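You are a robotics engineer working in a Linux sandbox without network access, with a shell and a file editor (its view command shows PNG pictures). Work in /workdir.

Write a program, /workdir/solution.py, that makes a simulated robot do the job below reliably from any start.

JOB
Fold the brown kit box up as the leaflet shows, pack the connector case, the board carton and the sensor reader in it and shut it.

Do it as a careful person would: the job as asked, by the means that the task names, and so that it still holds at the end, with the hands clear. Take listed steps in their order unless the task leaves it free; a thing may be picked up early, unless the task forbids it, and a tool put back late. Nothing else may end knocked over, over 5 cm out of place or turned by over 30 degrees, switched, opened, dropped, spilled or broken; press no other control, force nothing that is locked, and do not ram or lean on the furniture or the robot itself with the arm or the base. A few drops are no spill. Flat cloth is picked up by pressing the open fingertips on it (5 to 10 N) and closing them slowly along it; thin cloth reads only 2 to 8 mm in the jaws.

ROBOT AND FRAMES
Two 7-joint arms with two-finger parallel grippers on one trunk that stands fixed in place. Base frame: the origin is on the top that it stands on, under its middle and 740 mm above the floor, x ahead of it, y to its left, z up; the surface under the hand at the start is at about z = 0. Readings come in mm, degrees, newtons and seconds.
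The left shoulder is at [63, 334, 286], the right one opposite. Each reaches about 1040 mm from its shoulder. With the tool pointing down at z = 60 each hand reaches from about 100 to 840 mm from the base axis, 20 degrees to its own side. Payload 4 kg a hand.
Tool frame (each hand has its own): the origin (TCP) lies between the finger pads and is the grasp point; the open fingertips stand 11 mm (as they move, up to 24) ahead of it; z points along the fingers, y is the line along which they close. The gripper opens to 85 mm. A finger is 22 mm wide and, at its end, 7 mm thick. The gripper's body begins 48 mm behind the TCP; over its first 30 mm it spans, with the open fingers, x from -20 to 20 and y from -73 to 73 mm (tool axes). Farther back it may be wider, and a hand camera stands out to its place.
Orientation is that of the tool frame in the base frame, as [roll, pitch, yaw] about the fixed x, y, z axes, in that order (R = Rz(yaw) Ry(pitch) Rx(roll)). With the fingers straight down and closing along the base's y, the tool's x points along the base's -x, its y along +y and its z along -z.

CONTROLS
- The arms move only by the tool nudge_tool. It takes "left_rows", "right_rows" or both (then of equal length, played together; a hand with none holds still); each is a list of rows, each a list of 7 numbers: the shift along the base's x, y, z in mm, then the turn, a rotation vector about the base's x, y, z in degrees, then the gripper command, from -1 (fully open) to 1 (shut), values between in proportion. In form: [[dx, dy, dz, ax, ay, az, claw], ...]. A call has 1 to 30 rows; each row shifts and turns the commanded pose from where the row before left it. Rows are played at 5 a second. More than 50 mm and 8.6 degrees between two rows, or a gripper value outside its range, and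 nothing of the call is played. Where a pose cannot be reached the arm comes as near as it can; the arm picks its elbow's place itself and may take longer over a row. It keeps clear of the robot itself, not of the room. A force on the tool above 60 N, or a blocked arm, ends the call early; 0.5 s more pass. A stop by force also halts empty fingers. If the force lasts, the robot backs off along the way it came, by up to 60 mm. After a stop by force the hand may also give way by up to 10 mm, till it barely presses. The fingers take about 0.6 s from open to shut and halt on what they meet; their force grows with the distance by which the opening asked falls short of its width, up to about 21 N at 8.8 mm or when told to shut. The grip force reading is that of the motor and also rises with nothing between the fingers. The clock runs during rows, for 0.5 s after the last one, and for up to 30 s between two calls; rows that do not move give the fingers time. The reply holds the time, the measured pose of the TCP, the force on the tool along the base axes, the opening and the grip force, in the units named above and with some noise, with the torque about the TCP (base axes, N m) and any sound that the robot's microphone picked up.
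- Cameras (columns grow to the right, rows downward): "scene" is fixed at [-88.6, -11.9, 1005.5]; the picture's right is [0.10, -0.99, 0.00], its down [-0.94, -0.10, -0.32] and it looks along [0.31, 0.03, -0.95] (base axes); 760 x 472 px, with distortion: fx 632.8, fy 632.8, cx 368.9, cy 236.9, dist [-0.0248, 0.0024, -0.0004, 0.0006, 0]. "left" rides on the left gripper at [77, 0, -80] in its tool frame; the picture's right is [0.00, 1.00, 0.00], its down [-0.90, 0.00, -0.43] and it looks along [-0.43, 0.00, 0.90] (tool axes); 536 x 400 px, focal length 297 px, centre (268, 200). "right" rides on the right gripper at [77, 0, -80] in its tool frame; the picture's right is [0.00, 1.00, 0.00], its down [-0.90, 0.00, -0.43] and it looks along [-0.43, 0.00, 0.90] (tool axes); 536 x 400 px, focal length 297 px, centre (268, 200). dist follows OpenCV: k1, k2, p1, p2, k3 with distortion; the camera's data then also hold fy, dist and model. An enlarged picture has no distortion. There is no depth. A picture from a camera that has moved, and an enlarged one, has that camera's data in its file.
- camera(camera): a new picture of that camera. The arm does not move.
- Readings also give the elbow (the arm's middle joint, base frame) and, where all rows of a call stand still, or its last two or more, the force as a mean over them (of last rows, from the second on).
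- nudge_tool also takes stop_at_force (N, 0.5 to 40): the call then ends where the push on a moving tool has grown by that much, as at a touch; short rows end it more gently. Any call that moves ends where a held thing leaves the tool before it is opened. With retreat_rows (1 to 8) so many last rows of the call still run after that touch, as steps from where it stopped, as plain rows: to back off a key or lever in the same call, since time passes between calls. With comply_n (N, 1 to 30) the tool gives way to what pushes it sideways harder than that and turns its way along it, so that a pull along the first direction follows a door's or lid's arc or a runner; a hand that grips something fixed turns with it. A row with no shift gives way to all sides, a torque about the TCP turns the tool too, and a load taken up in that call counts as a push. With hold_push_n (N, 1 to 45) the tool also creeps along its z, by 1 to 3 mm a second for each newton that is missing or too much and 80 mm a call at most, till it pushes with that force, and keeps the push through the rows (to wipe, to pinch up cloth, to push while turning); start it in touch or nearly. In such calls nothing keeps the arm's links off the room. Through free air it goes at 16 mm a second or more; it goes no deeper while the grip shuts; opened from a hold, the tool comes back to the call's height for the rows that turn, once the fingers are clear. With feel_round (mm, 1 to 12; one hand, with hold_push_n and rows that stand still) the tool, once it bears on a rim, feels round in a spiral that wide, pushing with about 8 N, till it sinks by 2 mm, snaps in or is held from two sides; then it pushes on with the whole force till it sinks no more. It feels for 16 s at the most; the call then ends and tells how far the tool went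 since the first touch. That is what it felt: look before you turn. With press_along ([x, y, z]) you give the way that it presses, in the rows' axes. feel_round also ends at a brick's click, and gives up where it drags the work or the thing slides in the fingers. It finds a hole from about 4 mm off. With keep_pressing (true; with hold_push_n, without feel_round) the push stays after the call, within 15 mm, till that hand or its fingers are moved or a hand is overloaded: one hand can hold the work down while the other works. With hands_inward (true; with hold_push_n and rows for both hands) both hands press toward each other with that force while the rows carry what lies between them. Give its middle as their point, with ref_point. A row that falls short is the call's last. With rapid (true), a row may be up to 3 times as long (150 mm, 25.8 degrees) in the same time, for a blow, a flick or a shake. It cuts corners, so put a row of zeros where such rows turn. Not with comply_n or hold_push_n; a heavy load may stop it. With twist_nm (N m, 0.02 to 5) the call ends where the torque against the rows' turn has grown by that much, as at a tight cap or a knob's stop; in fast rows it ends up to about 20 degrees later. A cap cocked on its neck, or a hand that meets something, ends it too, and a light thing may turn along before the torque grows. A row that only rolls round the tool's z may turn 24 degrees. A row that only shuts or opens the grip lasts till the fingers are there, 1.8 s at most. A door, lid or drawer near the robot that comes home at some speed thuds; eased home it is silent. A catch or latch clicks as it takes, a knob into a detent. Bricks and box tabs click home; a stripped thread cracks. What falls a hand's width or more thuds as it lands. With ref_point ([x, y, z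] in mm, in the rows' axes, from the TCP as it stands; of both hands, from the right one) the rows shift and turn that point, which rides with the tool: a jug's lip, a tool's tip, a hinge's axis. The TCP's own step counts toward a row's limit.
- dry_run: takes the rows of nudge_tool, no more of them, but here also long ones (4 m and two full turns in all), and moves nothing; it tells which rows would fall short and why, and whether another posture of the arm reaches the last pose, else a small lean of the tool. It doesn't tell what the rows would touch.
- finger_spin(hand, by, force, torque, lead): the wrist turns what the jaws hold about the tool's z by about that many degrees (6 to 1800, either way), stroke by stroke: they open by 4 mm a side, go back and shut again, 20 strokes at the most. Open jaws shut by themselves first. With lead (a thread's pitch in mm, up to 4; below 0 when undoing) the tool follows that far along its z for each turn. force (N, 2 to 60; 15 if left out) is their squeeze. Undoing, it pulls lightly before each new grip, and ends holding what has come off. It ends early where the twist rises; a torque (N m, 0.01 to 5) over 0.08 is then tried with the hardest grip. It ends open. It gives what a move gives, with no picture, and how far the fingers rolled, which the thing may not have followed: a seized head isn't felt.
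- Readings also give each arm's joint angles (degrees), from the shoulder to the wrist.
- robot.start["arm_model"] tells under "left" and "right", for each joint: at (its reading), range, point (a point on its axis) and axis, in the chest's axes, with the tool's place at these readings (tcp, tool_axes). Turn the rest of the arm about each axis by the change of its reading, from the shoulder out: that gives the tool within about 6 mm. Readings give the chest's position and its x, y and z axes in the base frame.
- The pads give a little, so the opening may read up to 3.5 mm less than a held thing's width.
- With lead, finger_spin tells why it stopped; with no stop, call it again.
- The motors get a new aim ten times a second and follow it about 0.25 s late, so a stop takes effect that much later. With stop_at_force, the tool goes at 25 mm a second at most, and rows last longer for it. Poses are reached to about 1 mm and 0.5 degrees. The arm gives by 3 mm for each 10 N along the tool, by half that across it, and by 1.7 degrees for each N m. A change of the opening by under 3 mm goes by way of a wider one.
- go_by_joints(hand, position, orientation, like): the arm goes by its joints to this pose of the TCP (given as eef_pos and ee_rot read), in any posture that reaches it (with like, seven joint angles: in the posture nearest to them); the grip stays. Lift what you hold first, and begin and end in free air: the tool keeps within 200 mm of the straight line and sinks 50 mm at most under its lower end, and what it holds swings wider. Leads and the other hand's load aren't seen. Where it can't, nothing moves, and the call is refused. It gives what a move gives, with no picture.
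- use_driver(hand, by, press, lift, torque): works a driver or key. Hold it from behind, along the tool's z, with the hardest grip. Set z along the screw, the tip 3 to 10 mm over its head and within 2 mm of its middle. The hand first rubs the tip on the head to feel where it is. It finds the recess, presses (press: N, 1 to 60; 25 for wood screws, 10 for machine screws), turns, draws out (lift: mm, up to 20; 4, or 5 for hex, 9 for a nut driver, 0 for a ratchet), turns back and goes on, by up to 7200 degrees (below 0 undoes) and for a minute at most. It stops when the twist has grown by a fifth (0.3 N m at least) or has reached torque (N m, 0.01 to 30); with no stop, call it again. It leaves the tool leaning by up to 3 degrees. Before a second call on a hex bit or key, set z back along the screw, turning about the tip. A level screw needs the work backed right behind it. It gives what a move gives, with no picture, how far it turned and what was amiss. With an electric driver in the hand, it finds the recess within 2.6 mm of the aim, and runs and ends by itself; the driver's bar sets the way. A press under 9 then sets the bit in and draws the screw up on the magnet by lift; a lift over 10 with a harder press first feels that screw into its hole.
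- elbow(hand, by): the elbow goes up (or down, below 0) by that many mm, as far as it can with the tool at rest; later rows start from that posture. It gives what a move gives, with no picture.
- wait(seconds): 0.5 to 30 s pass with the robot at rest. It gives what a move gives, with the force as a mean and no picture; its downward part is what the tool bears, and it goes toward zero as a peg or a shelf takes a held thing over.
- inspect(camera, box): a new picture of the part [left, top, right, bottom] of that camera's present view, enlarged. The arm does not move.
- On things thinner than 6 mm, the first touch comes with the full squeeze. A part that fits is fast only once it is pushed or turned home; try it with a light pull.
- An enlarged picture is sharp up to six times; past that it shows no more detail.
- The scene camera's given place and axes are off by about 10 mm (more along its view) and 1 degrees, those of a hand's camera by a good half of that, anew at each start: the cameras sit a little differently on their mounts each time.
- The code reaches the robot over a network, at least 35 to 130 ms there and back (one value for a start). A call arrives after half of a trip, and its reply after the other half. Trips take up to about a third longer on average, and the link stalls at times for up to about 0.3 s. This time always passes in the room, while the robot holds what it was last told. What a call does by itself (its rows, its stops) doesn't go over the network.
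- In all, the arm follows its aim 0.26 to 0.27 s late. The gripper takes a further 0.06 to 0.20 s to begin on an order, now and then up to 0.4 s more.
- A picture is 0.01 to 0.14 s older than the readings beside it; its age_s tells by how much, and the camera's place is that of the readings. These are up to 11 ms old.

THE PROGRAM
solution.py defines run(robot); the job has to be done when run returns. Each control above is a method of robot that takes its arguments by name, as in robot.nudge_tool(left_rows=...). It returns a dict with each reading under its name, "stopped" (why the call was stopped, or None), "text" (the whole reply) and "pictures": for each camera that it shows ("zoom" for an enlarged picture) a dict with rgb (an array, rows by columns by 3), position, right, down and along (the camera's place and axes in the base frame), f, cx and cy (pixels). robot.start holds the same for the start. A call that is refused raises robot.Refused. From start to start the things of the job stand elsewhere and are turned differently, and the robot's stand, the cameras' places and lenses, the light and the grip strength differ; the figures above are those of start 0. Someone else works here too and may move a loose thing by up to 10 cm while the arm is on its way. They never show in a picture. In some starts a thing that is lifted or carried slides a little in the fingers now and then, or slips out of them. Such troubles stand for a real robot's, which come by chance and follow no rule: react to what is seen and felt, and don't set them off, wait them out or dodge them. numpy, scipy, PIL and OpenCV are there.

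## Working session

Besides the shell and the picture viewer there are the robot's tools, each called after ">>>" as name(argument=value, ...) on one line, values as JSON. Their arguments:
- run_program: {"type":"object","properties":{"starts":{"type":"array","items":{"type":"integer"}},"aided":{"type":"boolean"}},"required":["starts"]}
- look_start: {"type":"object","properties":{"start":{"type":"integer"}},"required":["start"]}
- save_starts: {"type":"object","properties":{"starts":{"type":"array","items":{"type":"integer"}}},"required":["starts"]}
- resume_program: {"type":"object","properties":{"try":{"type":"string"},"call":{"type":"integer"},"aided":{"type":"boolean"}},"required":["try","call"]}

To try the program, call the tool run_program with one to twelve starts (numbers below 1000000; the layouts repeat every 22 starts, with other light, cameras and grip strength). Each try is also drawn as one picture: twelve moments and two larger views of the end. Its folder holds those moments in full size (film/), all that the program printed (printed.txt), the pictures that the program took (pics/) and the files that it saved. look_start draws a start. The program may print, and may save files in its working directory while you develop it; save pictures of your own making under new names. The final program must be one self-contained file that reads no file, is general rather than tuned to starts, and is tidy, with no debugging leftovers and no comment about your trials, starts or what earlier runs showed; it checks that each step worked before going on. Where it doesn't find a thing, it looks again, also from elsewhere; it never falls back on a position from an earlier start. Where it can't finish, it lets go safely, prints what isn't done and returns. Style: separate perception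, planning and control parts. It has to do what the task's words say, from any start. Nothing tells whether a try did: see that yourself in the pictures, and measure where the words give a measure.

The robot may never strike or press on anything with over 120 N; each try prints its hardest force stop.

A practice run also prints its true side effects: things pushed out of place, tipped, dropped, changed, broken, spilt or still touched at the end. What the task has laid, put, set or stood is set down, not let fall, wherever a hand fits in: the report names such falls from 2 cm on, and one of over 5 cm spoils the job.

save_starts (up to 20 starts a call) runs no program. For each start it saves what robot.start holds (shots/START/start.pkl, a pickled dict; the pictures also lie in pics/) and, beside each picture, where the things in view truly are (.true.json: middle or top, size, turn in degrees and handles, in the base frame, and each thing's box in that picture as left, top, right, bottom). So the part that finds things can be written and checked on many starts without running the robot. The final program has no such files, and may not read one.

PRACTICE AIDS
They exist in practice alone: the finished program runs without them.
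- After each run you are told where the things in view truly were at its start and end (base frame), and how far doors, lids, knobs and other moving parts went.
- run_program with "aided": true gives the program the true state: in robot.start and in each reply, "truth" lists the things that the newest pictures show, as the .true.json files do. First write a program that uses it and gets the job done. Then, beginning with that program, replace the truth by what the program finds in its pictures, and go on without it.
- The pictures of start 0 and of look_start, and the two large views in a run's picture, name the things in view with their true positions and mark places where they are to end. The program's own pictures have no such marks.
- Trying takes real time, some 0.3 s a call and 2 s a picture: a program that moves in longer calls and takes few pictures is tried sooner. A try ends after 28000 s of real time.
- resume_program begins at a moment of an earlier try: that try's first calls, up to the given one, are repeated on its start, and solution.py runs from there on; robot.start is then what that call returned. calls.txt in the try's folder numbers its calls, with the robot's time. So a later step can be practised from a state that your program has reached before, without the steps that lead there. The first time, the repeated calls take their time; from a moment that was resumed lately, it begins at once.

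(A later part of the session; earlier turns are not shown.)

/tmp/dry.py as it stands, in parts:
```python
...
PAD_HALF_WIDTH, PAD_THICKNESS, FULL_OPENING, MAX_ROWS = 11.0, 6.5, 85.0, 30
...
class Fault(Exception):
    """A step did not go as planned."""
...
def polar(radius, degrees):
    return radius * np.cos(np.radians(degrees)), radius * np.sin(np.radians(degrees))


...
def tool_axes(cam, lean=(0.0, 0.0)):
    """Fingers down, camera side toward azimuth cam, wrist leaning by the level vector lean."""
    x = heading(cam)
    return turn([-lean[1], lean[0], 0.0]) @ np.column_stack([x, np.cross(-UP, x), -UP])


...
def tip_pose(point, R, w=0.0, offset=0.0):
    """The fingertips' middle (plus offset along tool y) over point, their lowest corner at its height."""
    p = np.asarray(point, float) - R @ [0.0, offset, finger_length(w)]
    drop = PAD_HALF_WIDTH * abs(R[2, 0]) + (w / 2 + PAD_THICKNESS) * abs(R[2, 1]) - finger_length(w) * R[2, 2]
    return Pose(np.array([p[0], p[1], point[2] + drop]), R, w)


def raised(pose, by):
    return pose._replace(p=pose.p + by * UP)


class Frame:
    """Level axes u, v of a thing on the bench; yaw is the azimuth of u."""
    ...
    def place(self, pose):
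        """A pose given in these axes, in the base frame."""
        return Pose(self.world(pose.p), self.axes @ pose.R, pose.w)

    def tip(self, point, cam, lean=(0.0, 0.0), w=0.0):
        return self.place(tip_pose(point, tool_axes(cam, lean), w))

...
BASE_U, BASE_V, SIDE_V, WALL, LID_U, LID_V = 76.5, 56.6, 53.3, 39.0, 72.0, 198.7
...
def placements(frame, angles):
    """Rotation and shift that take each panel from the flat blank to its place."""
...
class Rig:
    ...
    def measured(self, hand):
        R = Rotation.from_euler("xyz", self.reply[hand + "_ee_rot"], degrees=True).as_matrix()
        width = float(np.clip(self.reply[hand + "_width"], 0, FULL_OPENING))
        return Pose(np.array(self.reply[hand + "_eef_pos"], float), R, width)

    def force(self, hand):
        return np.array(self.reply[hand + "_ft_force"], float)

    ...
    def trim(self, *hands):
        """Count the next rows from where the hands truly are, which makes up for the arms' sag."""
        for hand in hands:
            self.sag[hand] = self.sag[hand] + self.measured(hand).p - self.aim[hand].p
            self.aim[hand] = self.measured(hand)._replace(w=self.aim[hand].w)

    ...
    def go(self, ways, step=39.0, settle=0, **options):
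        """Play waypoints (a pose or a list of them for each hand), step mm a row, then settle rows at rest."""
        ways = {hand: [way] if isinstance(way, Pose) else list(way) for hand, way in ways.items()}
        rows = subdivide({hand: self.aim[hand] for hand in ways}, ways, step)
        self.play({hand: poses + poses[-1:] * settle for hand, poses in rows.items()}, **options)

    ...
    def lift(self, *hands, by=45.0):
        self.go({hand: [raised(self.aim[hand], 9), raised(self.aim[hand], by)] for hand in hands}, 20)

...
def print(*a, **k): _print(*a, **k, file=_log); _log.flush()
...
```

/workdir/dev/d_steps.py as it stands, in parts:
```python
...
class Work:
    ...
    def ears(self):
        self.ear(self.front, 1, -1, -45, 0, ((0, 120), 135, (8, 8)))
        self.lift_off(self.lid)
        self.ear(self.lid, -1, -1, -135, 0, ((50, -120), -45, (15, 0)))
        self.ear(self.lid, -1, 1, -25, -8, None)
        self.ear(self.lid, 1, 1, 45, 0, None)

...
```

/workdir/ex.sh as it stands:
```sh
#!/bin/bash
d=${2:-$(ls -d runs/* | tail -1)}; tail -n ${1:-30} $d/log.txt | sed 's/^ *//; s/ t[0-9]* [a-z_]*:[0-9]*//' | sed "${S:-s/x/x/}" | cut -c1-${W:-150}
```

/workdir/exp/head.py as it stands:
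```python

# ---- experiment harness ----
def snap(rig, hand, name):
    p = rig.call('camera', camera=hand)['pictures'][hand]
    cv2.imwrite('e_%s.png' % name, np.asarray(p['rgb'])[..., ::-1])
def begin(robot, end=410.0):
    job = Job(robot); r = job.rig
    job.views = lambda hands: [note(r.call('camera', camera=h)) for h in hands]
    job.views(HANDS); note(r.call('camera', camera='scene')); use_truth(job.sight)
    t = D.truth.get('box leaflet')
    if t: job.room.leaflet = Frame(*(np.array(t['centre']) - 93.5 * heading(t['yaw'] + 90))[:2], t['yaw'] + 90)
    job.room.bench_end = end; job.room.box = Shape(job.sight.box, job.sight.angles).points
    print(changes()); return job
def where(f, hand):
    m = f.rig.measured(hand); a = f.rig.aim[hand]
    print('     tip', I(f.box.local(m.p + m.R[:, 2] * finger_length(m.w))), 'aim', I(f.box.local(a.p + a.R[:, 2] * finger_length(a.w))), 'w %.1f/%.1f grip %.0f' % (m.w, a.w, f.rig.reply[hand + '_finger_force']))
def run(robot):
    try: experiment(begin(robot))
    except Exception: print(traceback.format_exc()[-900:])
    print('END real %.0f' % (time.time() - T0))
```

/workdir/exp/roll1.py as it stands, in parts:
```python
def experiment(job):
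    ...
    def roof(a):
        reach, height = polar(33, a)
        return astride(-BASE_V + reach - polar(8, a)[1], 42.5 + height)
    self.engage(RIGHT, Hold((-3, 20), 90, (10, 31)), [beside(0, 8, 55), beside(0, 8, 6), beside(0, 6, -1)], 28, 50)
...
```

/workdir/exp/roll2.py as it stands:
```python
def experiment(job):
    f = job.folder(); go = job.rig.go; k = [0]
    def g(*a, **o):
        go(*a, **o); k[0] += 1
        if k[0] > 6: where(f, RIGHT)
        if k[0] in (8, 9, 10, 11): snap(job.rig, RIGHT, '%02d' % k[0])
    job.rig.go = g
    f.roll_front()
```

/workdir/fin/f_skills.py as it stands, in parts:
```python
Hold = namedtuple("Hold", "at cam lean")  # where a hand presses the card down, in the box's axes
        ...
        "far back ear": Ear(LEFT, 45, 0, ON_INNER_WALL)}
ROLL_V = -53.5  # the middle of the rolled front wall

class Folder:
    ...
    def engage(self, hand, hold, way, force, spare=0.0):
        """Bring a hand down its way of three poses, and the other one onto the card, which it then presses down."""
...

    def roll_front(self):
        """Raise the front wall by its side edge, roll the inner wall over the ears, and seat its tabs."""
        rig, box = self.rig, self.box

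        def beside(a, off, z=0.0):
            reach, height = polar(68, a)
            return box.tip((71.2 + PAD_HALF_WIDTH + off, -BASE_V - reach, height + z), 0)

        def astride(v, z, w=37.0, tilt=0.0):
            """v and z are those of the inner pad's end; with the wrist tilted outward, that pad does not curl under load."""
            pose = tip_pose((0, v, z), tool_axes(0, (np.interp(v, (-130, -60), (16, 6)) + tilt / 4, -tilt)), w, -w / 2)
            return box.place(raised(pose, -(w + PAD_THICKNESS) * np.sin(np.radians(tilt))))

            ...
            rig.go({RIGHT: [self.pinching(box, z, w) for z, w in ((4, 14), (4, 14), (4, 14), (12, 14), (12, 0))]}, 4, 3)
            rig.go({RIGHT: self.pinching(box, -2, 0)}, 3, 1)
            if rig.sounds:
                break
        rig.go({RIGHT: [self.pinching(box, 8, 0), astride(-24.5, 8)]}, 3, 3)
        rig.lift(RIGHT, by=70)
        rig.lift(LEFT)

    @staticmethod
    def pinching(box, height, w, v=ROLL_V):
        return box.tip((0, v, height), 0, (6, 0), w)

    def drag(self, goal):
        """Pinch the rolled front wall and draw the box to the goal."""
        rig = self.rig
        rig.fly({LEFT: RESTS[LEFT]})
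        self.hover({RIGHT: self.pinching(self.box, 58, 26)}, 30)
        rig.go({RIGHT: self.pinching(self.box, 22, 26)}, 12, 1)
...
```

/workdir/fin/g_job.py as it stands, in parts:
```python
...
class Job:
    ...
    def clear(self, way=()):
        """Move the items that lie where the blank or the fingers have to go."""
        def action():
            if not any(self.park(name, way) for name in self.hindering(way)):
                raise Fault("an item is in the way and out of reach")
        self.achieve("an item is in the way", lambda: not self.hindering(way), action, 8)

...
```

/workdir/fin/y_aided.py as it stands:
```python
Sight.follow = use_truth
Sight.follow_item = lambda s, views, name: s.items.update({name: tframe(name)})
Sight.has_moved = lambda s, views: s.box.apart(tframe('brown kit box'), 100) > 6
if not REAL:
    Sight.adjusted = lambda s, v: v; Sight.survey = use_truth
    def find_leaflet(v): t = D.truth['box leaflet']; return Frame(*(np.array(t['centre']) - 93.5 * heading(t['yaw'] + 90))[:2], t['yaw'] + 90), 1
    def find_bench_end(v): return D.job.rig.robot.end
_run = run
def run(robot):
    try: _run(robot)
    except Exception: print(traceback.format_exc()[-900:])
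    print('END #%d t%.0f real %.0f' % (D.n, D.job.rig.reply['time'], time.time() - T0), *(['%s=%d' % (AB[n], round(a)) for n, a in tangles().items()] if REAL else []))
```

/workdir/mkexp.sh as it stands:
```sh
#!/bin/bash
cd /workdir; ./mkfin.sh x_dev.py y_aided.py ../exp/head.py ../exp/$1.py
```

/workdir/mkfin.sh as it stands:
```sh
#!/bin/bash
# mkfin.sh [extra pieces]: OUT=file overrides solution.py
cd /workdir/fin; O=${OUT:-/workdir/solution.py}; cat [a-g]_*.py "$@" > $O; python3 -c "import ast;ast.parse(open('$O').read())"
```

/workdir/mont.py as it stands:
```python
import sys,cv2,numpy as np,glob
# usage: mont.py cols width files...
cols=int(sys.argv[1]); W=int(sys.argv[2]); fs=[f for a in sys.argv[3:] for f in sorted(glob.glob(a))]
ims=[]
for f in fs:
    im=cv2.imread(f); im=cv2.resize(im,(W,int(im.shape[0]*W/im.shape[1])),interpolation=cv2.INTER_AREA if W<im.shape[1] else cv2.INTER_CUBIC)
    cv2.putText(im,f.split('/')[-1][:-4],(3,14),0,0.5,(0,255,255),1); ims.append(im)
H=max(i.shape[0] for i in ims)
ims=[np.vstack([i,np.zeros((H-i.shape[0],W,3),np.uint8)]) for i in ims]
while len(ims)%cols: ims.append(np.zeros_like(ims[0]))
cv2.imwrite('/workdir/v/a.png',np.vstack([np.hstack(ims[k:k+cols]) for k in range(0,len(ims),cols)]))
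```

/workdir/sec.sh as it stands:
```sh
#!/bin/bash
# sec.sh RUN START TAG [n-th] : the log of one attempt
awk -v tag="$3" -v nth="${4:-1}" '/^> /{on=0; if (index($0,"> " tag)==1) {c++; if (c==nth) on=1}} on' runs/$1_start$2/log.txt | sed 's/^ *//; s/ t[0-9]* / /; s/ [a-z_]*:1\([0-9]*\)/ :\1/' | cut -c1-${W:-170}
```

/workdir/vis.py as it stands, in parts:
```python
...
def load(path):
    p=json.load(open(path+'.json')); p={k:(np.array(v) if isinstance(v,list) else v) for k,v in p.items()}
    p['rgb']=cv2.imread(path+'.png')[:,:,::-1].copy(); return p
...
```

```bash
cd /workdir; head -n 18 runs/055_start0/log.txt | sed 's/^ *//; s/ t[0-9]* [a-z_]*:[0-9]*//' | cut -c1-250
```

```text
fbe=83 ffe=83 nw=1 nbe=82 nfe=82 box=(235 -32 2 y2) conn=(323 278 9 y-90) boar=(320 357 9 y90)
#4 J fs=89 ns=87
#5 J 
#6 l F0 0 0 w0 z58.0 r F0 -1 0 w0 z55.1 
#9 l F0 0 0 w0 z12.6 r F1 -1 0 w0 z7.4 sens=(325 -245 9 y-90)
#10 l F1 6 32 w0 z4.0 r F1 1 5 w0 z-0.2 box=(235 -32 1 y2)
#11 l F1 5 29 w0 z4.0 r F0 1 6 w0 z-0.2 
#12 l F2 5 29 w0 z4.0 r F8 -1 6 w0 z0.0 
#13 l F1 4 29 w0 z4.0 r F0 0 0 w0 z63.4 FW=3 IW=1 box=(234 -33 1 y1)
#14 l F1 4 29 w0 z4.0 r F-1 -1 0 w0 z57.3 
#15 l F0 3 28 w0 z4.0 r F-1 -1 -1 w37 z29.5 
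tip 0 -163 30 aim 0 -163 31 w 37.1/37.0 grip 0
#16 l F1 3 28 w0 z4.0 r F-1 0 1 w37 z69.1 
tip 1 -84 69 aim 0 -83 69 w 37.1/37.0 grip 0
#18 l F1 4 29 w0 z4.0 r F0 1 0 w37 z37.4 
tip -1 -41 38 aim 0 -41 40 w 37.1/37.0 grip 0
#20 l F0 3 29 w0 z4.0 r F0 -2 6 w38 z9.3 FW=2
tip -1 -43 10 aim 0 -42 9 w 37.5/37.0 grip 0
```

```bash
cd /workdir; python3 - <<'E'
s=open('/workdir/fin/f_skills.py').read()
a=s.index('    def roll_front(self):'); b=s.index('    @staticmethod\n    def pinching')
new='''    def astride(self, v, z, w=37.0, tilt=0.0):
        """The inner pad's end at v, z; with the wrist tilted outward, that pad does not curl under load."""
        pose = tip_pose((0, v, z), tool_axes(0, (np.interp(v, (-130, -60), (16, 6)) + tilt / 4, -tilt)), w, -w / 2)
        return self.box.place(raised(pose, -(w + PAD_THICKNESS) * np.sin(np.radians(tilt))))

    def raise_front(self):
        """Lift the front panels by their side edge, push them upright, and bend the inner wall over the ears."""
        rig = self.rig

        def beside(a, off, z=0.0):
            reach, height = polar(68, a)
            return self.box.tip((71.2 + PAD_HALF_WIDTH + off, -BASE_V - reach, height + z), 0)

        def wall(a):
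            reach, height = polar(82, a)
            return self.astride(-BASE_V - reach - np.interp(a, (20, 90), (4, 8)), height - 14)

        def roof(a):
            reach, height = polar(33, a)
            return self.astride(-BASE_V + reach - polar(8, a)[1], 42.5 + height, tilt=np.interp(a, (15, 75), (15, 0)))
        behind = [self.astride(-BASE_V - 92, z) for z in (80, 14)]
        if self.angles["front wall"] < 20:
            self.engage(RIGHT, ON_BASE, [beside(0, 8, 55), beside(0, 8, 6), beside(0, 6, -1)], 40, 50)
            rig.go({RIGHT: beside(0, -6, -1)}, 4, 1)
            rig.go({RIGHT: [beside(a, -6, -1) for a in (*range(5, 45, 5), 50, 60, 70, 80)]}, 8)
            if rig.force(RIGHT) @ self.box.axes[:, 0] < 2.5:
                raise Fault("the edge slipped off the finger")
            rig.go({RIGHT: [beside(70, -4), beside(60, 10)]}, 15)
            rig.go({RIGHT: [beside(60, 10, 20)] + behind}, 25, 1)
            rig.trim(RIGHT)
        else:
            self.engage(RIGHT, ON_BASE, behind + behind[1:], 40, 50)
        rig.go({RIGHT: [wall(a) for a in range(20, 91, 10)]}, 10)
        rig.go({RIGHT: [roof(a) for a in range(75, -1, -15)]}, 6)

    def regain_front(self):
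        """Draw front panels that are already creased back over the ears."""
        way = []
        for t in np.linspace(0, 1, 7):
            angles = {name: angle + t * max(ROOF.get(name, 0) - angle, 0) for name, angle in self.angles.items()}
            R, shift = placements(Frame(0, 0, 0), angles)["inner wall"]
            way.append(self.astride(*(R @ [0, -129, 0] + shift)[1:], tilt=15 * t))
        self.engage(RIGHT, ON_BASE, [raised(way[0], z) for z in (40, 16, 8)], 40, 50)
        self.rig.go({RIGHT: way}, 6)

    def roll_front(self):
        """Roll the inner wall in over the ears: slide off its end, squeeze it home, and push its tabs into their slots."""
        rig, box = self.rig, self.box
        if self.angles["wall top"] < 25:
            self.raise_front()
        else:
            self.regain_front()
        rig.go({RIGHT: self.astride(-24.5, 12, tilt=15)}, 5)
        for v in (-24.5, -21, -19):
            rig.go({RIGHT: self.astride(v, 3.5, v + 61.5)}, 4, 1)
            rig.go({RIGHT: [self.pinching(box, 3.5, w, -59 + max(w, 11) / 2) for w in (32, 26, 21, 16, 11, 6, 0)]}, 4, 2)
            if rig.measured(RIGHT).w < 12:
                break
        rig.sounds.clear()
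        for _ in range(3):
            rig.go({RIGHT: [self.pinching(box, z, w) for z, w in ((4, 14), (4, 14), (4, 14), (12, 14), (12, 0))]}, 4, 3)
            rig.go({RIGHT: self.pinching(box, -2, 0)}, 3, 1)
            if rig.sounds:
                break
        rig.go({RIGHT: [self.pinching(box, 8, 0), self.astride(-19, 8, 50)]}, 3, 3)
        rig.lift(RIGHT, by=70)
        rig.lift(LEFT)

'''
s=s[:a]+new+s[b:]
s=s.replace('''ROLL_V = -53.5''','''ON_BASE = Hold((-3, 20), 90, (10, 31))
ROOF = {"front wall": 90, "wall top": 80, "inner wall": 12}  # with the inner wall lying level on the ears
ROLL_V = -53.5''')
open('/workdir/fin/f_skills.py','w').write(s)
E
./mkexp.sh roll2
```

```text
(no output)
```

>>> resume_program(try="053_start0", call=215, aided=true)

```text
start 0: the program ran to its end; ended at 524 s after 37 calls; force stops 0; side effects: kit box inner is still touched; picture: runs/056_start0/film.png
truly, at the start (base frame, mm): brown kit box middle [152.0, -25.0, 2.0], turned -60.0 degrees; connector case middle [272.0, 316.0, 9.0], turned -127.0 degrees; brown kit box inside top [154.0, -24.0, 3.0], turned -60.0 degrees; board carton middle [183.0, 201.0, 9.0], turned 22.0 degrees; sensor reader middle [236.0, -201.0, 9.0], turned -159.0 degrees; box leaflet middle [518.0, -38.0, 133.0], turned -89.0 degrees; brown kit box right lid wing middle [325.0, -24.0, 2.0], turned to 0.0 degrees (shut 90.0, open 0.0); brown kit box right back ear middle [266.0, -70.0, 2.0], turned to 0.0 degrees (shut 90.0, open 0.0); brown kit box lid flap middle [337.0, 82.0, 2.0], turned to 0.0 degrees (shut 90.0, open 0.0); brown kit box lid middle [280.0, 49.0, 2.0], turned to -0.0 degrees (shut 90.0, open 0.0); brown kit box back wall middle [218.0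, 13.0, 2.0], turned to -0.0 degrees (shut 90.0, open 0.0); brown kit box right side middle [201.0, -108.0, 2.0], turned to 0.0 degrees (shut 90.0, open 0.0); brown kit box left lid wing middle [239.0, 124.0, 2.0], turned to 0.0 degrees (shut 90.0, open 0.0); brown kit box left back ear middle [170.0, 96.0, 2.0], turned to 0.0 degrees (shut 90.0, open 0.0); brown kit box right front ear middle [134.0, -147.0, 2.0], turned to -0.0 degrees (shut 90.0, open 0.0); brown kit box left side middle [104.0, 58.0, 2.0], turned to 0.0 degrees (shut 90.0, open 0.0)
truly, at the end (base frame, mm): brown kit box middle [234.0, -33.0, 2.0], turned 1.0 degrees; connector case middle [323.0, 278.0, 9.0], turned -90.0 degrees; brown kit box inside top [234.0, -31.0, 3.0], turned 1.0 degrees; board carton middle [320.0, 357.0, 9.0], turned 90.0 degrees; sensor reader middle [325.0, -245.0, 9.0], turned -90.0 degrees; brown kit box inner wall middle [236.0, -105.0, 61.0], turned to 15.7 degrees (shut 90.0, open 0.0); brown kit box wall top middle [236.0, -109.0, 39.0], turned to 26.6 degrees (shut 90.0, open 0.0); brown kit box right back ear middle [288.0, 24.0, 22.0], turned to 82.9 degrees (shut 90.0, open 0.0); brown kit box back wall middle [233.0, 43.0, 2.0], turned to 0.2 degrees (shut 90.0, open 0.0); brown kit box left back ear middle [177.0, 22.0, 22.0], turned to 82.0 degrees (shut 90.0, open 0.0); brown kit box front wall middle [236.0, -99.0, 19.0], turned to 60.7 degrees (shut 90.0, open 0.0); brown kit box right side middle [311.0, -32.0, 21.0], turned to 88.1 degrees (shut 90.0, open 0.0); brown kit box right front ear middle [288.0, -87.0, 22.0], turned to 86.5 degrees (shut 90.0, open 0.0); brown kit box left front ear middle [182.0, -89.0, 23.0], turned to 85.2 degrees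 (shut 90.0, open 0.0); brown kit box left side middle [156.0, -35.0, 21.0], turned to 85.8 degrees (shut 90.0, open 0.0); brown kit box lid middle [231.0, 114.0, 2.0], turned to -0.0 degrees (shut 90.0, open 0.0)
truly, parts that move: brown kit box right lid wing turns from 90 (shut) to 0 (open) degrees: 0 at the start, 0 to 0.3 on the way, 0.3 at the end; brown kit box right back ear turns from 90 (shut) to 0 (open) degrees: 0 at the start, 0 to 82.9 on the way, 82.9 at the end; brown kit box lid flap turns from 90 (shut) to 0 (open) degrees: 0 at the start, 0 to 0.1 on the way, 0.1 at the end; brown kit box lid turns from 90 (shut) to 0 (open) degrees: -0 at the start, -0 to -0 on the way, -0 at the end; brown kit box back wall turns from 90 (shut) to 0 (open) degrees: -0 at the start, -0 to 0.4 on the way, 0.2 at the end; brown kit box right side turns from 90 (shut) to 0 (open) degrees: 0 at the start, 0 to 89.4 on the way, 88.1 at the end; brown kit box left lid wing turns from 90 (shut) to 0 (open) degrees: 0 at the start, 0 to 1.2 on the way, 1.2 at the end; brown kit box left back ear turns from 90 (shut) to 0 (open) degrees: 0 at the start, 0 to 82 on the way, 82 at the end
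```

```bash
cd /workdir; S='s/l F[-0-9 ]* w0 z[0-9.]*//' ./ex.sh 32
```

```text
tip -1 -44 10 aim 0 -42 9 w 43.9/37.0 grip 10
#22  r F3 -2 3 w41 z6.5 FW=83 WT=42 IW=16 ffe=89 nfe=89
tip 1 -43 7 aim 0 -43 5 w 41.1/37.0 grip 6
#24  r F0 -3 3 w35 z6.8 FW=77 WT=37 IW=20 ffe=88 nfe=88
tip 0 -54 7 aim 0 -54 5 w 35.0/0.0 grip 11
#25  r F0 -1 2 w41 z4.3 FW=86 WT=43 IW=16 ffe=89 nfe=89
tip -1 -42 4 aim 0 -41 5 w 40.6/40.5 grip 0
#26  r F0 -2 3 w38 z5.8 FW=75 WT=44 IW=21 ffe=88 ns=86 nfe=88
tip -1 -53 6 aim 0 -54 5 w 37.7/0.0 grip 10
#27  r F1 -4 1 w43 z4.6 FW=86 WT=43 IW=16 ffe=89 nfe=89
tip -1 -41 5 aim 0 -40 5 w 42.7/42.5 grip 1
#28  r F1 -2 3 w37 z7.2 FW=74 WT=44 IW=22 fs=88 ffe=88 nfe=88 box=(234 -34 1 y1)
tip -1 -54 7 aim 0 -54 5 w 37.1/0.0 grip 10
#29  r F1 -9 4 w3 z13.0 FW=90 WT=1 IW=5 ffe=90 nfe=90
tip -1 -58 13 aim 0 -54 13 w 3.2/0.0 grip 12
#30  r F-2 -15 42 w3 z12.0 FW=91 WT=0 box=(234 -33 1 y1)
tip -1 -58 12 aim 0 -54 -1 w 2.9/0.0 grip 12
#31  r F0 -11 1 w3 z12.5 WT=-1 IW=6
tip -1 -58 13 aim 0 -54 13 w 3.3/0.0 grip 16
#32  r F1 -13 37 w3 z11.9 
tip -1 -58 12 aim 0 -54 -1 w 3.3/0.0 grip 16
#33  r F3 -10 0 w3 z12.4 WT=-2 IW=7
tip -1 -58 13 aim 0 -54 13 w 3.3/0.0 grip 17
#34  r F0 -15 41 w3 z11.8 
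tip 0 -57 12 aim 0 -54 -1 w 3.3/0.0 grip 17
#35  r F0 -1 1 w50 z8.6 FW=75 WT=36 IW=18 ffe=88 nfe=88
tip -2 -44 9 aim 0 -44 9 w 49.9/50.0 grip 0
#36  r F0 0 0 w50 z78.1 FW=61 WT=26 IW=16 ffe=86 nfe=85
tip -2 -46 78 aim 0 -44 79 w 49.7/50.0 grip 1
#37  WT=27 box=(234 -33 2 y1)
tip -2 -46 78 aim 0 -44 79 w 49.7/50.0 grip 0
END real 141
```

```bash
cd /workdir; head -n 18 runs/056_start0/log.txt | tail -n 13 | sed 's/^ *//; s/ t[0-9]* [a-z_]*:[0-9]*//' | cut -c1-250; python3 mont.py 4 330 'runs/056_start0/e_*.png'
```

```text
#10 l F1 6 45 w0 z3.8 r F1 -1 8 w0 z-0.2 box=(235 -32 1 y2)
#11 l F1 7 41 w0 z3.9 r F1 -1 7 w0 z-0.2 
#12 l F1 6 41 w0 z3.9 r F9 0 6 w0 z-0.1 
#13 l F0 5 40 w0 z4.1 r F9 -2 1 w0 z64.7 FW=78 WT=4 IW=2 fs=86 ffe=88 ns=84 nfe=88 box=(234 -33 1 y1)
#14 l F0 5 40 w0 z4.1 r F0 0 0 w0 z57.3 FW=36 WT=1 IW=1 ffe=83 nfe=82
#15 l F-1 5 40 w0 z4.1 r F0 0 1 w37 z14.5 
tip 0 -167 15 aim 0 -167 17 w 37.0/37.0 grip 0
#16 l F-1 4 40 w0 z4.1 r F1 -1 -1 w37 z68.4 FW=91 WT=6 IW=5 fs=85 ffe=90 ns=83 nfe=90
tip -1 -83 69 aim 0 -83 69 w 37.0/37.0 grip 0
#18 l F-1 5 40 w0 z4.1 r F0 -1 5 w40 z40.7 WT=71 IW=13 ffe=99 ns=85 nfe=99
tip 0 -41 42 aim 0 -41 40 w 39.9/37.0 grip 1
#20 l F-1 5 40 w0 z4.1 r F0 -2 2 w44 z8.9 FW=67 WT=47 IW=18 fs=89 ffe=88 ns=87 nfe=87
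tip -1 -44 10 aim 0 -42 9 w 43.9/37.0 grip 10
```

View /workdir/v/a.png

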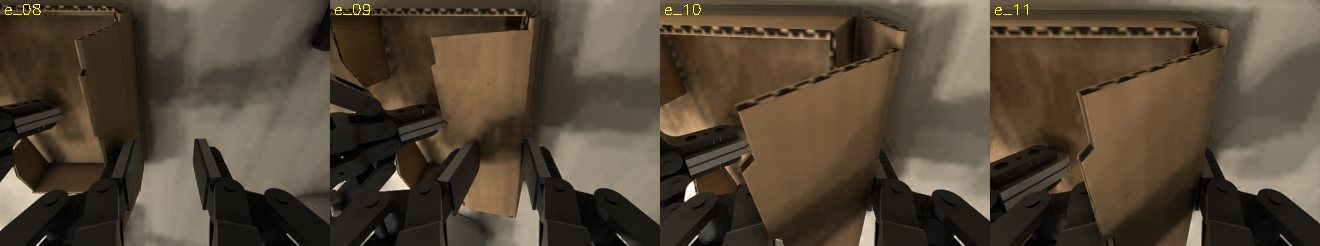

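```bash
cd /workdir
python3 - <<'E'
s=open('/workdir/fin/f_skills.py').read()
a=s.index('    def astride(self'); b=s.index('    def raise_front')
s=s[:a]+'''    def astride(self, v, z, w=42.0, u=24.0):
        """The fingers across the front wall, with the inner pad's end at v, z."""
        return self.box.tip((u, v - w / 2, z), 0, (np.interp(v, (-130, -60), (16, 6)), 0), w)

'''+s[b:]
s=s.replace(", 42.5 + height, tilt=np.interp(a, (15, 75), (15, 0)))",", 42.5 + height)").replace("[1:], tilt=15 * t))","[1:]))")
s=s.replace('''        rig.go({RIGHT: self.astride(-24.5, 12, tilt=15)}, 5)
        for v in (-24.5, -21, -19):
            rig.go({RIGHT: self.astride(v, 3.5, v + 61.5)}, 4, 1)
            rig.go({RIGHT: [self.pinching(box, 3.5, w, -59 + max(w, 11) / 2) for w in (32, 26, 21, 16, 11, 6, 0)]}, 4, 2)
''','''        rig.go({RIGHT: [self.astride(-24.5, 35), self.astride(-24.5, 30, 35)]}, 8, 2)
        for u in (-5, 10, -10):  # the pad would stick to the card and curl up, did it not slide along the wall
            rig.go({RIGHT: [self.astride(-24.5, 9, 35, u), self.astride(-24.5, 3.5, 35, 0)]}, 6, 1)
            rig.go({RIGHT: [self.pinching(box, 3.5, w, -59 + max(w, 11) / 2) for w in (31, 26, 21, 16, 11, 6, 0)]}, 4, 2)
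''')
s=s.replace('''            if rig.measured(RIGHT).w < 12:
                break
        rig.sounds.clear()
        for _ in range(3):''','''            if rig.measured(RIGHT).w < 12:
                break
        rig.sounds.clear()
        for _ in range(3 if 6 < rig.measured(RIGHT).w < 12 else 0):''')
s=s.replace("self.astride(-19, 8, 50)]}","self.astride(-19, 8, 50, 0)]}")
open('/workdir/fin/f_skills.py','w').write(s)
E
sed -i 's/k\[0\] in (8, 9, 10, 11)/k[0] in (9, 10, 11, 12)/' exp/roll2.py; ./mkexp.sh roll2
```

```text
(no output)
```

>>> resume_program(try="053_start0", call=215, aided=true)

```text
start 0: the program ran to its end; ended at 480 s after 29 calls; force stops 0; side effects: none; picture: runs/057_start0/film.png
truly, at the start (base frame, mm): brown kit box middle [152.0, -25.0, 2.0], turned -60.0 degrees; connector case middle [272.0, 316.0, 9.0], turned -127.0 degrees; brown kit box inside top [154.0, -24.0, 3.0], turned -60.0 degrees; board carton middle [183.0, 201.0, 9.0], turned 22.0 degrees; sensor reader middle [236.0, -201.0, 9.0], turned -159.0 degrees; box leaflet middle [518.0, -38.0, 133.0], turned -89.0 degrees; brown kit box right lid wing middle [325.0, -24.0, 2.0], turned to 0.0 degrees (shut 90.0, open 0.0); brown kit box right back ear middle [266.0, -70.0, 2.0], turned to 0.0 degrees (shut 90.0, open 0.0); brown kit box lid flap middle [337.0, 82.0, 2.0], turned to 0.0 degrees (shut 90.0, open 0.0); brown kit box lid middle [280.0, 49.0, 2.0], turned to -0.0 degrees (shut 90.0, open 0.0); brown kit box back wall middle [218.0, 13.0, 2.0], turned to -0.0 degrees (shut 90.0, open 0.0); brown kit box right side middle [201.0, -108.0, 2.0], turned to 0.0 degrees (shut 90.0, open 0.0); brown kit box left lid wing middle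 [239.0, 124.0, 2.0], turned to 0.0 degrees (shut 90.0, open 0.0); brown kit box left back ear middle [170.0, 96.0, 2.0], turned to 0.0 degrees (shut 90.0, open 0.0); brown kit box right front ear middle [134.0, -147.0, 2.0], turned to -0.0 degrees (shut 90.0, open 0.0); brown kit box left side middle [104.0, 58.0, 2.0], turned to 0.0 degrees (shut 90.0, open 0.0)
truly, at the end (base frame, mm): brown kit box middle [234.0, -34.0, 2.0], turned 1.0 degrees; connector case middle [323.0, 278.0, 9.0], turned -90.0 degrees; brown kit box inside top [234.0, -32.0, 3.0], turned 1.0 degrees; board carton middle [320.0, 357.0, 9.0], turned 90.0 degrees; sensor reader middle [325.0, -245.0, 9.0], turned -90.0 degrees; brown kit box wall top middle [235.0, -87.0, 41.0], turned to 80.9 degrees (shut 90.0, open 0.0); brown kit box right back ear middle [287.0, 24.0, 21.0], turned to 82.9 degrees (shut 90.0, open 0.0); brown kit box left back ear middle [178.0, 22.0, 21.0], turned to 82.0 degrees (shut 90.0, open 0.0); brown kit box back wall middle [233.0, 43.0, 2.0], turned to 0.2 degrees (shut 90.0, open 0.0); brown kit box inner wall middle [235.0, -83.0, 22.0], turned to 98.0 degrees (shut 90.0, open 0.0); brown kit box front wall middle [235.0, -90.0, 21.0], turned to 89.3 degrees (shut 90.0, open 0.0); brown kit box right side middle [311.0, -32.0, 21.0], turned to 90.0 degrees (shut 90.0, open 0.0); brown kit box left side middle [157.0, -35.0, 21.0], turned to 89.6 degrees (shut 90.0, open 0.0); brown kit box right front ear middle [287.0, -86.0, 21.0], turned to 89.5 degrees (shut 90.0, open 0.0); brown kit box left front ear middle [183.0, -88.0, 21.0], turned to 89.5 degrees (shut 90.0, open 0.0); brown kit box lid middle [231.0, 114.0, 2.0], turned to -0.0 degrees (shut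 90.0, open 0.0)
truly, parts that move: brown kit box right lid wing turns from 90 (shut) to 0 (open) degrees: 0 at the start, 0 to 0.3 on the way, 0.3 at the end; brown kit box right back ear turns from 90 (shut) to 0 (open) degrees: 0 at the start, 0 to 82.9 on the way, 82.9 at the end; brown kit box lid flap turns from 90 (shut) to 0 (open) degrees: 0 at the start, 0 to 0.1 on the way, 0.1 at the end; brown kit box lid turns from 90 (shut) to 0 (open) degrees: -0 at the start, -0 to -0 on the way, -0 at the end; brown kit box back wall turns from 90 (shut) to 0 (open) degrees: -0 at the start, -0 to 0.5 on the way, 0.2 at the end; brown kit box right side turns from 90 (shut) to 0 (open) degrees: 0 at the start, 0 to 90.4 on the way, 90 at the end; brown kit box left lid wing turns from 90 (shut) to 0 (open) degrees: 0 at the start, 0 to 1.2 on the way, 1.2 at the end; brown kit box left back ear turns from 90 (shut) to 0 (open) degrees: 0 at the start, 0 to 82 on the way, 82 at the end
```

```bash
cd /workdir; S='s/l F[-0-9 ]* w0 z[0-9.]*//' ./ex.sh 26
```

```text
#12  r F9 -2 5 w0 z0.0 
#13  r F10 -3 2 w0 z64.8 FW=79 WT=4 IW=2 fs=86 ffe=88 ns=84 nfe=88 box=(234 -33 1 y1)
#14  r F0 -1 -1 w0 z57.5 FW=37 WT=1 IW=1 ffe=83 nfe=82
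#15  r F0 0 0 w42 z14.7 FW=36
tip 24 -169 16 aim 24 -170 17 w 41.8/42.0 grip 0
#16  r F-1 -2 0 w42 z67.3 FW=91 WT=6 IW=5 fs=85 ffe=90 ns=83 nfe=90
tip 23 -86 67 aim 24 -86 69 w 41.5/42.0 grip 0
#17  r F0 0 4 w45 z45.8 WT=66 IW=13 ffe=97 ns=84 nfe=98
tip 24 -42 46 aim 24 -45 44 w 45.0/42.0 grip 1
#19  r F0 -3 7 w38 z34.3 WT=91 IW=12 fs=89 ffe=96 ns=89 nfe=96
tip 24 -42 34 aim 24 -42 31 w 37.9/35.0 grip 3
#21  r F-1 2 1 w36 z4.9 FW=89 WT=96 IW=37 fs=90 ffe=90 ns=90 nfe=90
tip -1 -42 5 aim 0 -42 5 w 36.4/35.0 grip 2
#23  r F-2 -2 4 w9 z5.5 FW=90 WT=72 IW=108
tip 0 -55 6 aim 0 -54 5 w 9.4/0.0 grip 19
#25  r F0 0 2 w9 z13.1 WT=77 IW=103
tip -1 -55 13 aim 0 -54 13 w 9.4/0.0 grip 21
#26  r F-2 -7 24 w9 z8.3 WT=81 IW=100 heard: click, click
tip 0 -55 8 aim 0 -54 -1 w 9.4/0.0 grip 21
#27  r F0 0 0 w50 z8.3 FW=89 IW=98
tip -1 -44 8 aim 0 -44 9 w 49.9/50.0 grip 0
#28  r F0 0 0 w50 z78.8 box=(234 -34 1 y1)
tip -1 -44 79 aim 0 -44 79 w 49.9/50.0 grip 0
#29  box=(234 -34 2 y1)
tip -1 -43 78 aim 0 -44 79 w 49.9/50.0 grip 0
END real 76
```

```bash
cd /workdir; f(){ sed 's/^ *//; s/ t[0-9]* / /; s/:1\([0-9]*\)/:\1/' | cut -c1-190; }; cat runs/053_start7/log.txt | head -62 | tail -n +8 | f
```

```text
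#12 survey:441 J 
#13 survey:441 J 
#14 survey:441 l F-1 0 1 w85 z278.7 r F0 -1 0 w85 z279.0 
> motion #16 real 112
#17 motion:513 J 
#18 motion:513 J 
#19 motion:513 l F0 0 0 w64 z80.1 r F0 0 0 w85 z173.7 
move left 90 20 48.0 0 z10 n4 239 339 > 322 355
#21 move_item:405 l F0 1 0 w64 z32.2 
#22 move_item:407 l F0 1 -1 w64 z10.7 
#23 move_item:408 l F0 0 0 w48 z7.4 boar=(238 338 9 y129)
#24 move_item:411 l F0 0 -2 w48 z16.0 boar=(322 355 17 y90)
#25 move_item:415 l F0 0 0 w48 z7.4 boar=(320 354 9 y90) stopped in row 3 (left hand): the force on the tool changed by as much as was asked
#26 move_item:415 l F0 0 0 w54 z8.4 
#27 move_item:416 l F0 0 1 w54 z68.4 
> motion #28 real 161
#29 motion:513 J 
#30 motion:513 J 
#31 motion:513 l F0 0 0 w48 z76.3 r F0 1 0 w85 z173.7 
move left 90 0 32.0 0 z10 n4 320 218 > 322 278
#33 move_item:405 l F0 0 0 w48 z28.0 
#34 move_item:407 l F-1 0 0 w48 z6.9 
#35 move_item:408 l F0 0 0 w32 z5.0 
#36 move_item:411 l F0 0 0 w32 z13.4 conn=(321 278 17 y-90)
#37 move_item:415 l F0 -1 2 w32 z5.0 conn=(321 278 9 y-90) stopped in row 3 (left hand): the force on the tool changed by as much as was asked
#38 move_item:415 l F0 1 0 w38 z5.7 
#39 move_item:416 l F-1 0 0 w38 z64.9 
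> motion #40 real 198
#41 motion:513 J 
#42 motion:513 J 
#43 motion:513 l F1 -1 0 w86 z198.8 r F0 0 0 w44 z78.0 
move right 90 14 28.0 150 z10 n4 242 -243 > 325 -245
#45 move_item:405 r F0 -1 1 w44 z29.9 
#46 move_item:407 r F0 1 0 w44 z7.5 
#47 move_item:408 r F-1 0 0 w28 z5.7 
#48 move_item:411 r F0 0 0 w28 z15.4 sens=(326 -245 18 y90 t1)
#49 move_item:415 r F1 1 1 w28 z5.8 sens=(326 -245 9 y90) stopped in row 3 (right hand): the force on the tool changed by as much as was asked
#50 move_item:415 r F0 0 1 w34 z6.2 
! motion move_item:416 -16.5 r-lamp | 20 rj4
#51 move_item:416 r F0 0 0 w34 z52.9  the right forearm leant on something, up to 34 N stopped in row 4 (right hand): the arm was blocked
Trying again: stopped in row 4 (right hand): the arm was blocked; the commanded pose is now the measured one
! motion withdraw:474 -45.5 r-lamp | 21 rj4
#52 withdraw:474 r F-1 0 0 w34 z54.1  the right forearm leant on something, up to 47 N stopped in row 2 (right hand): the arm was blocked (forearm on something outside)
Not done: stopped in row 2 (right hand): the arm was blocked (forearm on something outside); the commanded pose is now the measured one
! motion withdraw:474 -45.5 r-lamp | 21 rj4
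#53 withdraw:474 r F-1 0 1 w34 z56.1  the right forearm leant on something, up to 40 N stopped in row 3 (right hand): the arm was blocked
ob.withdraw()
~~~~~~~~~~~~^^
File "solution.py", line 1474, in withdraw
rig.lift(*low, by=50)
~~~~~~~~^^^^^^^^^^^^^
File "solution.py", line 1116, in lift
self.go({hand: [raised(self.aim[hand], 9), raised(self.aim[hand], by)] for hand in hands}, 20)
~~~~~~~^^^^^^^^^^^^^^^^^^^^^^^^^^^^^^^^^^^^^^^^^^^^^^^^^^^^^^^^^^^^^^^^^^^^^^^^^^^^^^^^^^^^^^^
File "solution.py", line 1055, in go
```

```bash
cd /workdir; f(){ sed 's/^ *//; s/ t[0-9]* / /; s/:1\([0-9]*\)/:\1/' | cut -c1-190; }; grep -B9 -A3 "Trying again" runs/053_start6/log.txt | f; echo; grep -B9 -A3 -m1 "Trying again" runs/053_start9/log.txt | f; echo;  grep -B5 -A5 "Trying again" runs/053_start1/log.txt | f
```

```text
#27 move_item:416 r F0 0 -1 w34 z67.8 
> motion #28 real 152
#29 motion:513 J 
#30 motion:513 J 
#31 motion:513 l F0 1 0 w64 z79.6 r F-1 0 1 w85 z174.1 
move left 90 20 48.0 0 z10 n4 238 309 > 322 278
#33 move_item:405 l F0 -1 0 w64 z31.9 boar=(166 246 9 y128)
#34 move_item:407 l F0 0 0 w64 z9.5 
#35 move_item:408 l F0 0 0 w36 z4.7 
Trying again: the item is not in the fingers
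#36 withdraw:474 l F0 0 0 w36 z56.5 
> motion #36 real 182
#37 motion:513 l F0 -1 0 w36 z60.7 r F0 0 0 w85 z174.1 

#255 look:452 l F-1 0 0 w0 z155.6 r F0 1 -1 w27 z156.2 box=(236 -107 116 y-1 t25)
> motion #257 real 1041
#258 motion:513 J FW=53 WT=56 IW=35 fs=87 fbe=81 ffe=84 ns=87 nfe=85 box=(305 -168 2 y4) sens=(325 -250 9 y94)
#259 motion:513 J L=0
! motion motion:513 0.5 r-lamp | 16 lj4
#260 motion:513 l F0 0 0 w85 z198.6 r F0 0 0 w45 z78.0 
move right -90 14 28.0 15 z49 n4 325 -250 > 240 285
#262 move_item:405 r F-2 11 23 w48 z39.4 WT=72 IW=50 fs=90 ffe=87 ns=90 nfe=87 box=(305 -167 6 y4 t5) sens=(325 -252 8 y94)
#263 move_item:407 r F-1 0 5 w48 z14.9 FW=32 WT=77 IW=47 BW=-1 fs=88 ffe=83 ns=88 nfe=83 box=(306 -159 2 y3 t1) sens=(326 -258 9 y93) stopped in row 4 (right hand): the force on the tool cha
Trying again: stopped in row 4 (right hand): the force on the tool changed by as much as was asked; the commanded pose now lies on the row's line, as far along as the tool got
#264 withdraw:471 r F0 -1 4 w48 z14.8 WT=78 ffe=84 stopped in row 2 (right hand): the force on the tool changed by as much as was asked
#265 withdraw:471 r F0 -1 4 w64 z18.4 FW=33 WT=79 IW=43 fs=87 ffe=83 ns=87 box=(307 -149 2 y2 t1)
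#266 withdraw:474 r F0 0 -1 w61 z66.2 FW=43 WT=56 IW=35 BW=0 box=(307 -146 2 y1)

#406 look:452 l F0 -1 -1 w54 z145.9 r F0 0 0 w85 z173.5 
#407 look:452 J 
#408 look:452 J 
#409 look:452 l F0 0 0 w54 z160.1 r F1 -1 0 w85 z168.7 
> motion #411 real 1616
Trying again: no free way for the hands
#412 look:452 J 
#413 look:452 J 
#414 look:452 l F0 0 0 w54 z160.0 r F0 0 0 w85 z168.6 
> motion #416 real 1630
Trying again: no free way for the hands
#417 look:452 J 
#418 look:452 J 
#419 look:452 l F0 0 0 w54 z160.1 r F0 -1 0 w85 z168.6 
> motion #421 real 1642
#422 motion:513 J 
```

```bash
cd /workdir; python3 - <<'E'
import pickle,glob
for s in (6,1,9,0,17):
    last=None
    for f in sorted(glob.glob(f'runs/053_start{s}/shot*.pkl')):
        d=pickle.load(open(f,'rb')); t=d['truth'].get('box leaflet')
        c=(tuple(t['centre'][:2]),t['yaw'])
        if c!=last: print(s,f[-7:-4],d['tag'],d['site'],c)
        last=c
E
grep '^> ' runs/053_start6/log.txt | cut -c3- | sed 's/ real.*//' | paste -sd';'; ./sec.sh 053 6 shut | cut -c1-130
```

```text
6 005  survey:1443 ((483.0, -78.0), -97.0)
6 065 slide look:1453 ((486.0, -77.0), -98.0)
6 385 motion motion:1521 ((486.0, -78.0), -98.0)
1 005  survey:1443 ((488.0, 164.0), -92.0)
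1 069 slide look:1453 ((495.0, 170.0), -91.0)
9 005  survey:1443 ((498.0, 42.0), -94.0)
9 067 slide look:1453 ((505.0, 45.0), -95.0)
0 005  survey:1443 ((518.0, -38.0), -89.0)
17 005  survey:1443 ((512.0, 126.0), -89.0)
motion #16 t46;motion #28 t88;motion #36 t104;slide #49 t136;crease far side #66 t176;crease near side #89 t217;ear far front ear #109 t267;ear near front ear #127 t315;ear near back ear #145 t347;ear far back ear #163 t381;stand far side #181 t413;stand near side #193 t427;roll_front #210 t451;drag #238 t506;crease far wing #252 t530;crease flap #275 t576;crease near wing #293 t617;back_wall #314 t659;motion #335 t710;motion #353 t746;motion #372 t782;motion #391 t820;drag #409 t858;shut #424 t878
> shut #424 real 1606
#425 :379 J 
#426 :379 J 
#427 :379 l F0 1 0 w62 z101.2 r F0 0 -1 w0 z63.2 
#430 :380 l F-1 3 4 w62 z18.9 r F0 0 0 w0 z48.1 
#431 :382 l F-1 2 4 w62 z18.9 r F-2 -2 14 w0 z39.7 
#432 :383 l F-1 3 4 w62 z18.9 r F-3 -2 24 w0 z39.4 
#433 :384 l F0 1 0 w62 z69.9 r F-2 -2 23 w0 z39.3 FW=90 BW=87 L=6 fbe=89 box=(239 -74 2 y0)
#434 :385 l F0 2 1 w62 z54.1 r F-2 -3 23 w0 z39.2 BW=91 L=49 fbe=90 nbe=90 nfe=91 box=(240 -75 2 y0 t1) conn=(198 -69 12 y-1 t1) b
#435 :388 l F0 1 2 w62 z54.2 r F0 0 0 w0 z44.9 FW=89 L=48 nfe=90 box=(240 -76 2 y-1) conn=(198 -70 12 y-1) boar=(273 -73 12 y179) 
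#436 :389 r F0 -1 0 w0 z95.5 L=49 F=62
#437 :392 l F0 0 0 w62 z54.1 r F-1 -1 0 w0 z93.3 F=67
#438 :392 l F-1 0 0 w62 z53.8 r F1 -1 2 w0 z81.9 BW=89 L=55 F=79 fbe=89 nbe=89
#439 :392 l F0 1 0 w62 z51.7 r F0 0 0 w0 z72.1 BW=85 L=64 F=80 boar=(273 -72 12 y179)
#440 :392 l F-2 2 0 w62 z49.7 r F-1 -3 1 w0 z63.4 BW=84 L=70 F=90
#441 :392 l F0 2 1 w62 z47.6 r F-1 -2 1 w0 z53.7 L=75 F=94 box=(240 -75 2 y-1) conn=(198 -69 12 y-1)
#442 :392 l F1 2 1 w63 z45.2 r F0 -3 0 w0 z43.2 BW=85 L=80 F=99 box=(240 -74 2 y-1) conn=(198 -68 12 y-1) boar=(273 -71 12 y179) s
#443 :393 l F1 3 3 w63 z44.7 BW=86 L=81
#444 :394 l F0 2 3 w62 z44.3 r F0 0 0 w0 z43.8 F=91
#445 :395 l F3 2 3 w62 z40.8 BW=87 L=86 box=(240 -75 2 y-1) conn=(198 -69 12 y-1) sens=(231 -67 12 y179)
#446 :396 l F1 1 2 w62 z40.2 r F0 0 0 w0 z57.8 BW=86 L=87 F=90
#447 :397 r F-1 -2 14 w0 z43.1 L=91 F=88 fw=88
#448 :398 l F0 0 0 w62 z90.3 r F-1 -1 14 w0 z43.0 
#449 :399 r F0 0 0 w0 z88.0 
#450 :452 l F0 0 -1 w62 z143.9 r F0 0 0 w0 z87.6 nw=88
#451 :452 J 
#452 :452 J 
#453 :452 l F-1 -1 0 w62 z162.0 r F1 -1 1 w0 z155.7 
END #455 real 1708 b=0 FW=89 WT=80 IW=99 BW=86 L=91 F=88 fs=89 fw=88 fbe=89 ffe=90 ns=88 nw=88 nbe=89 nfe=90
```

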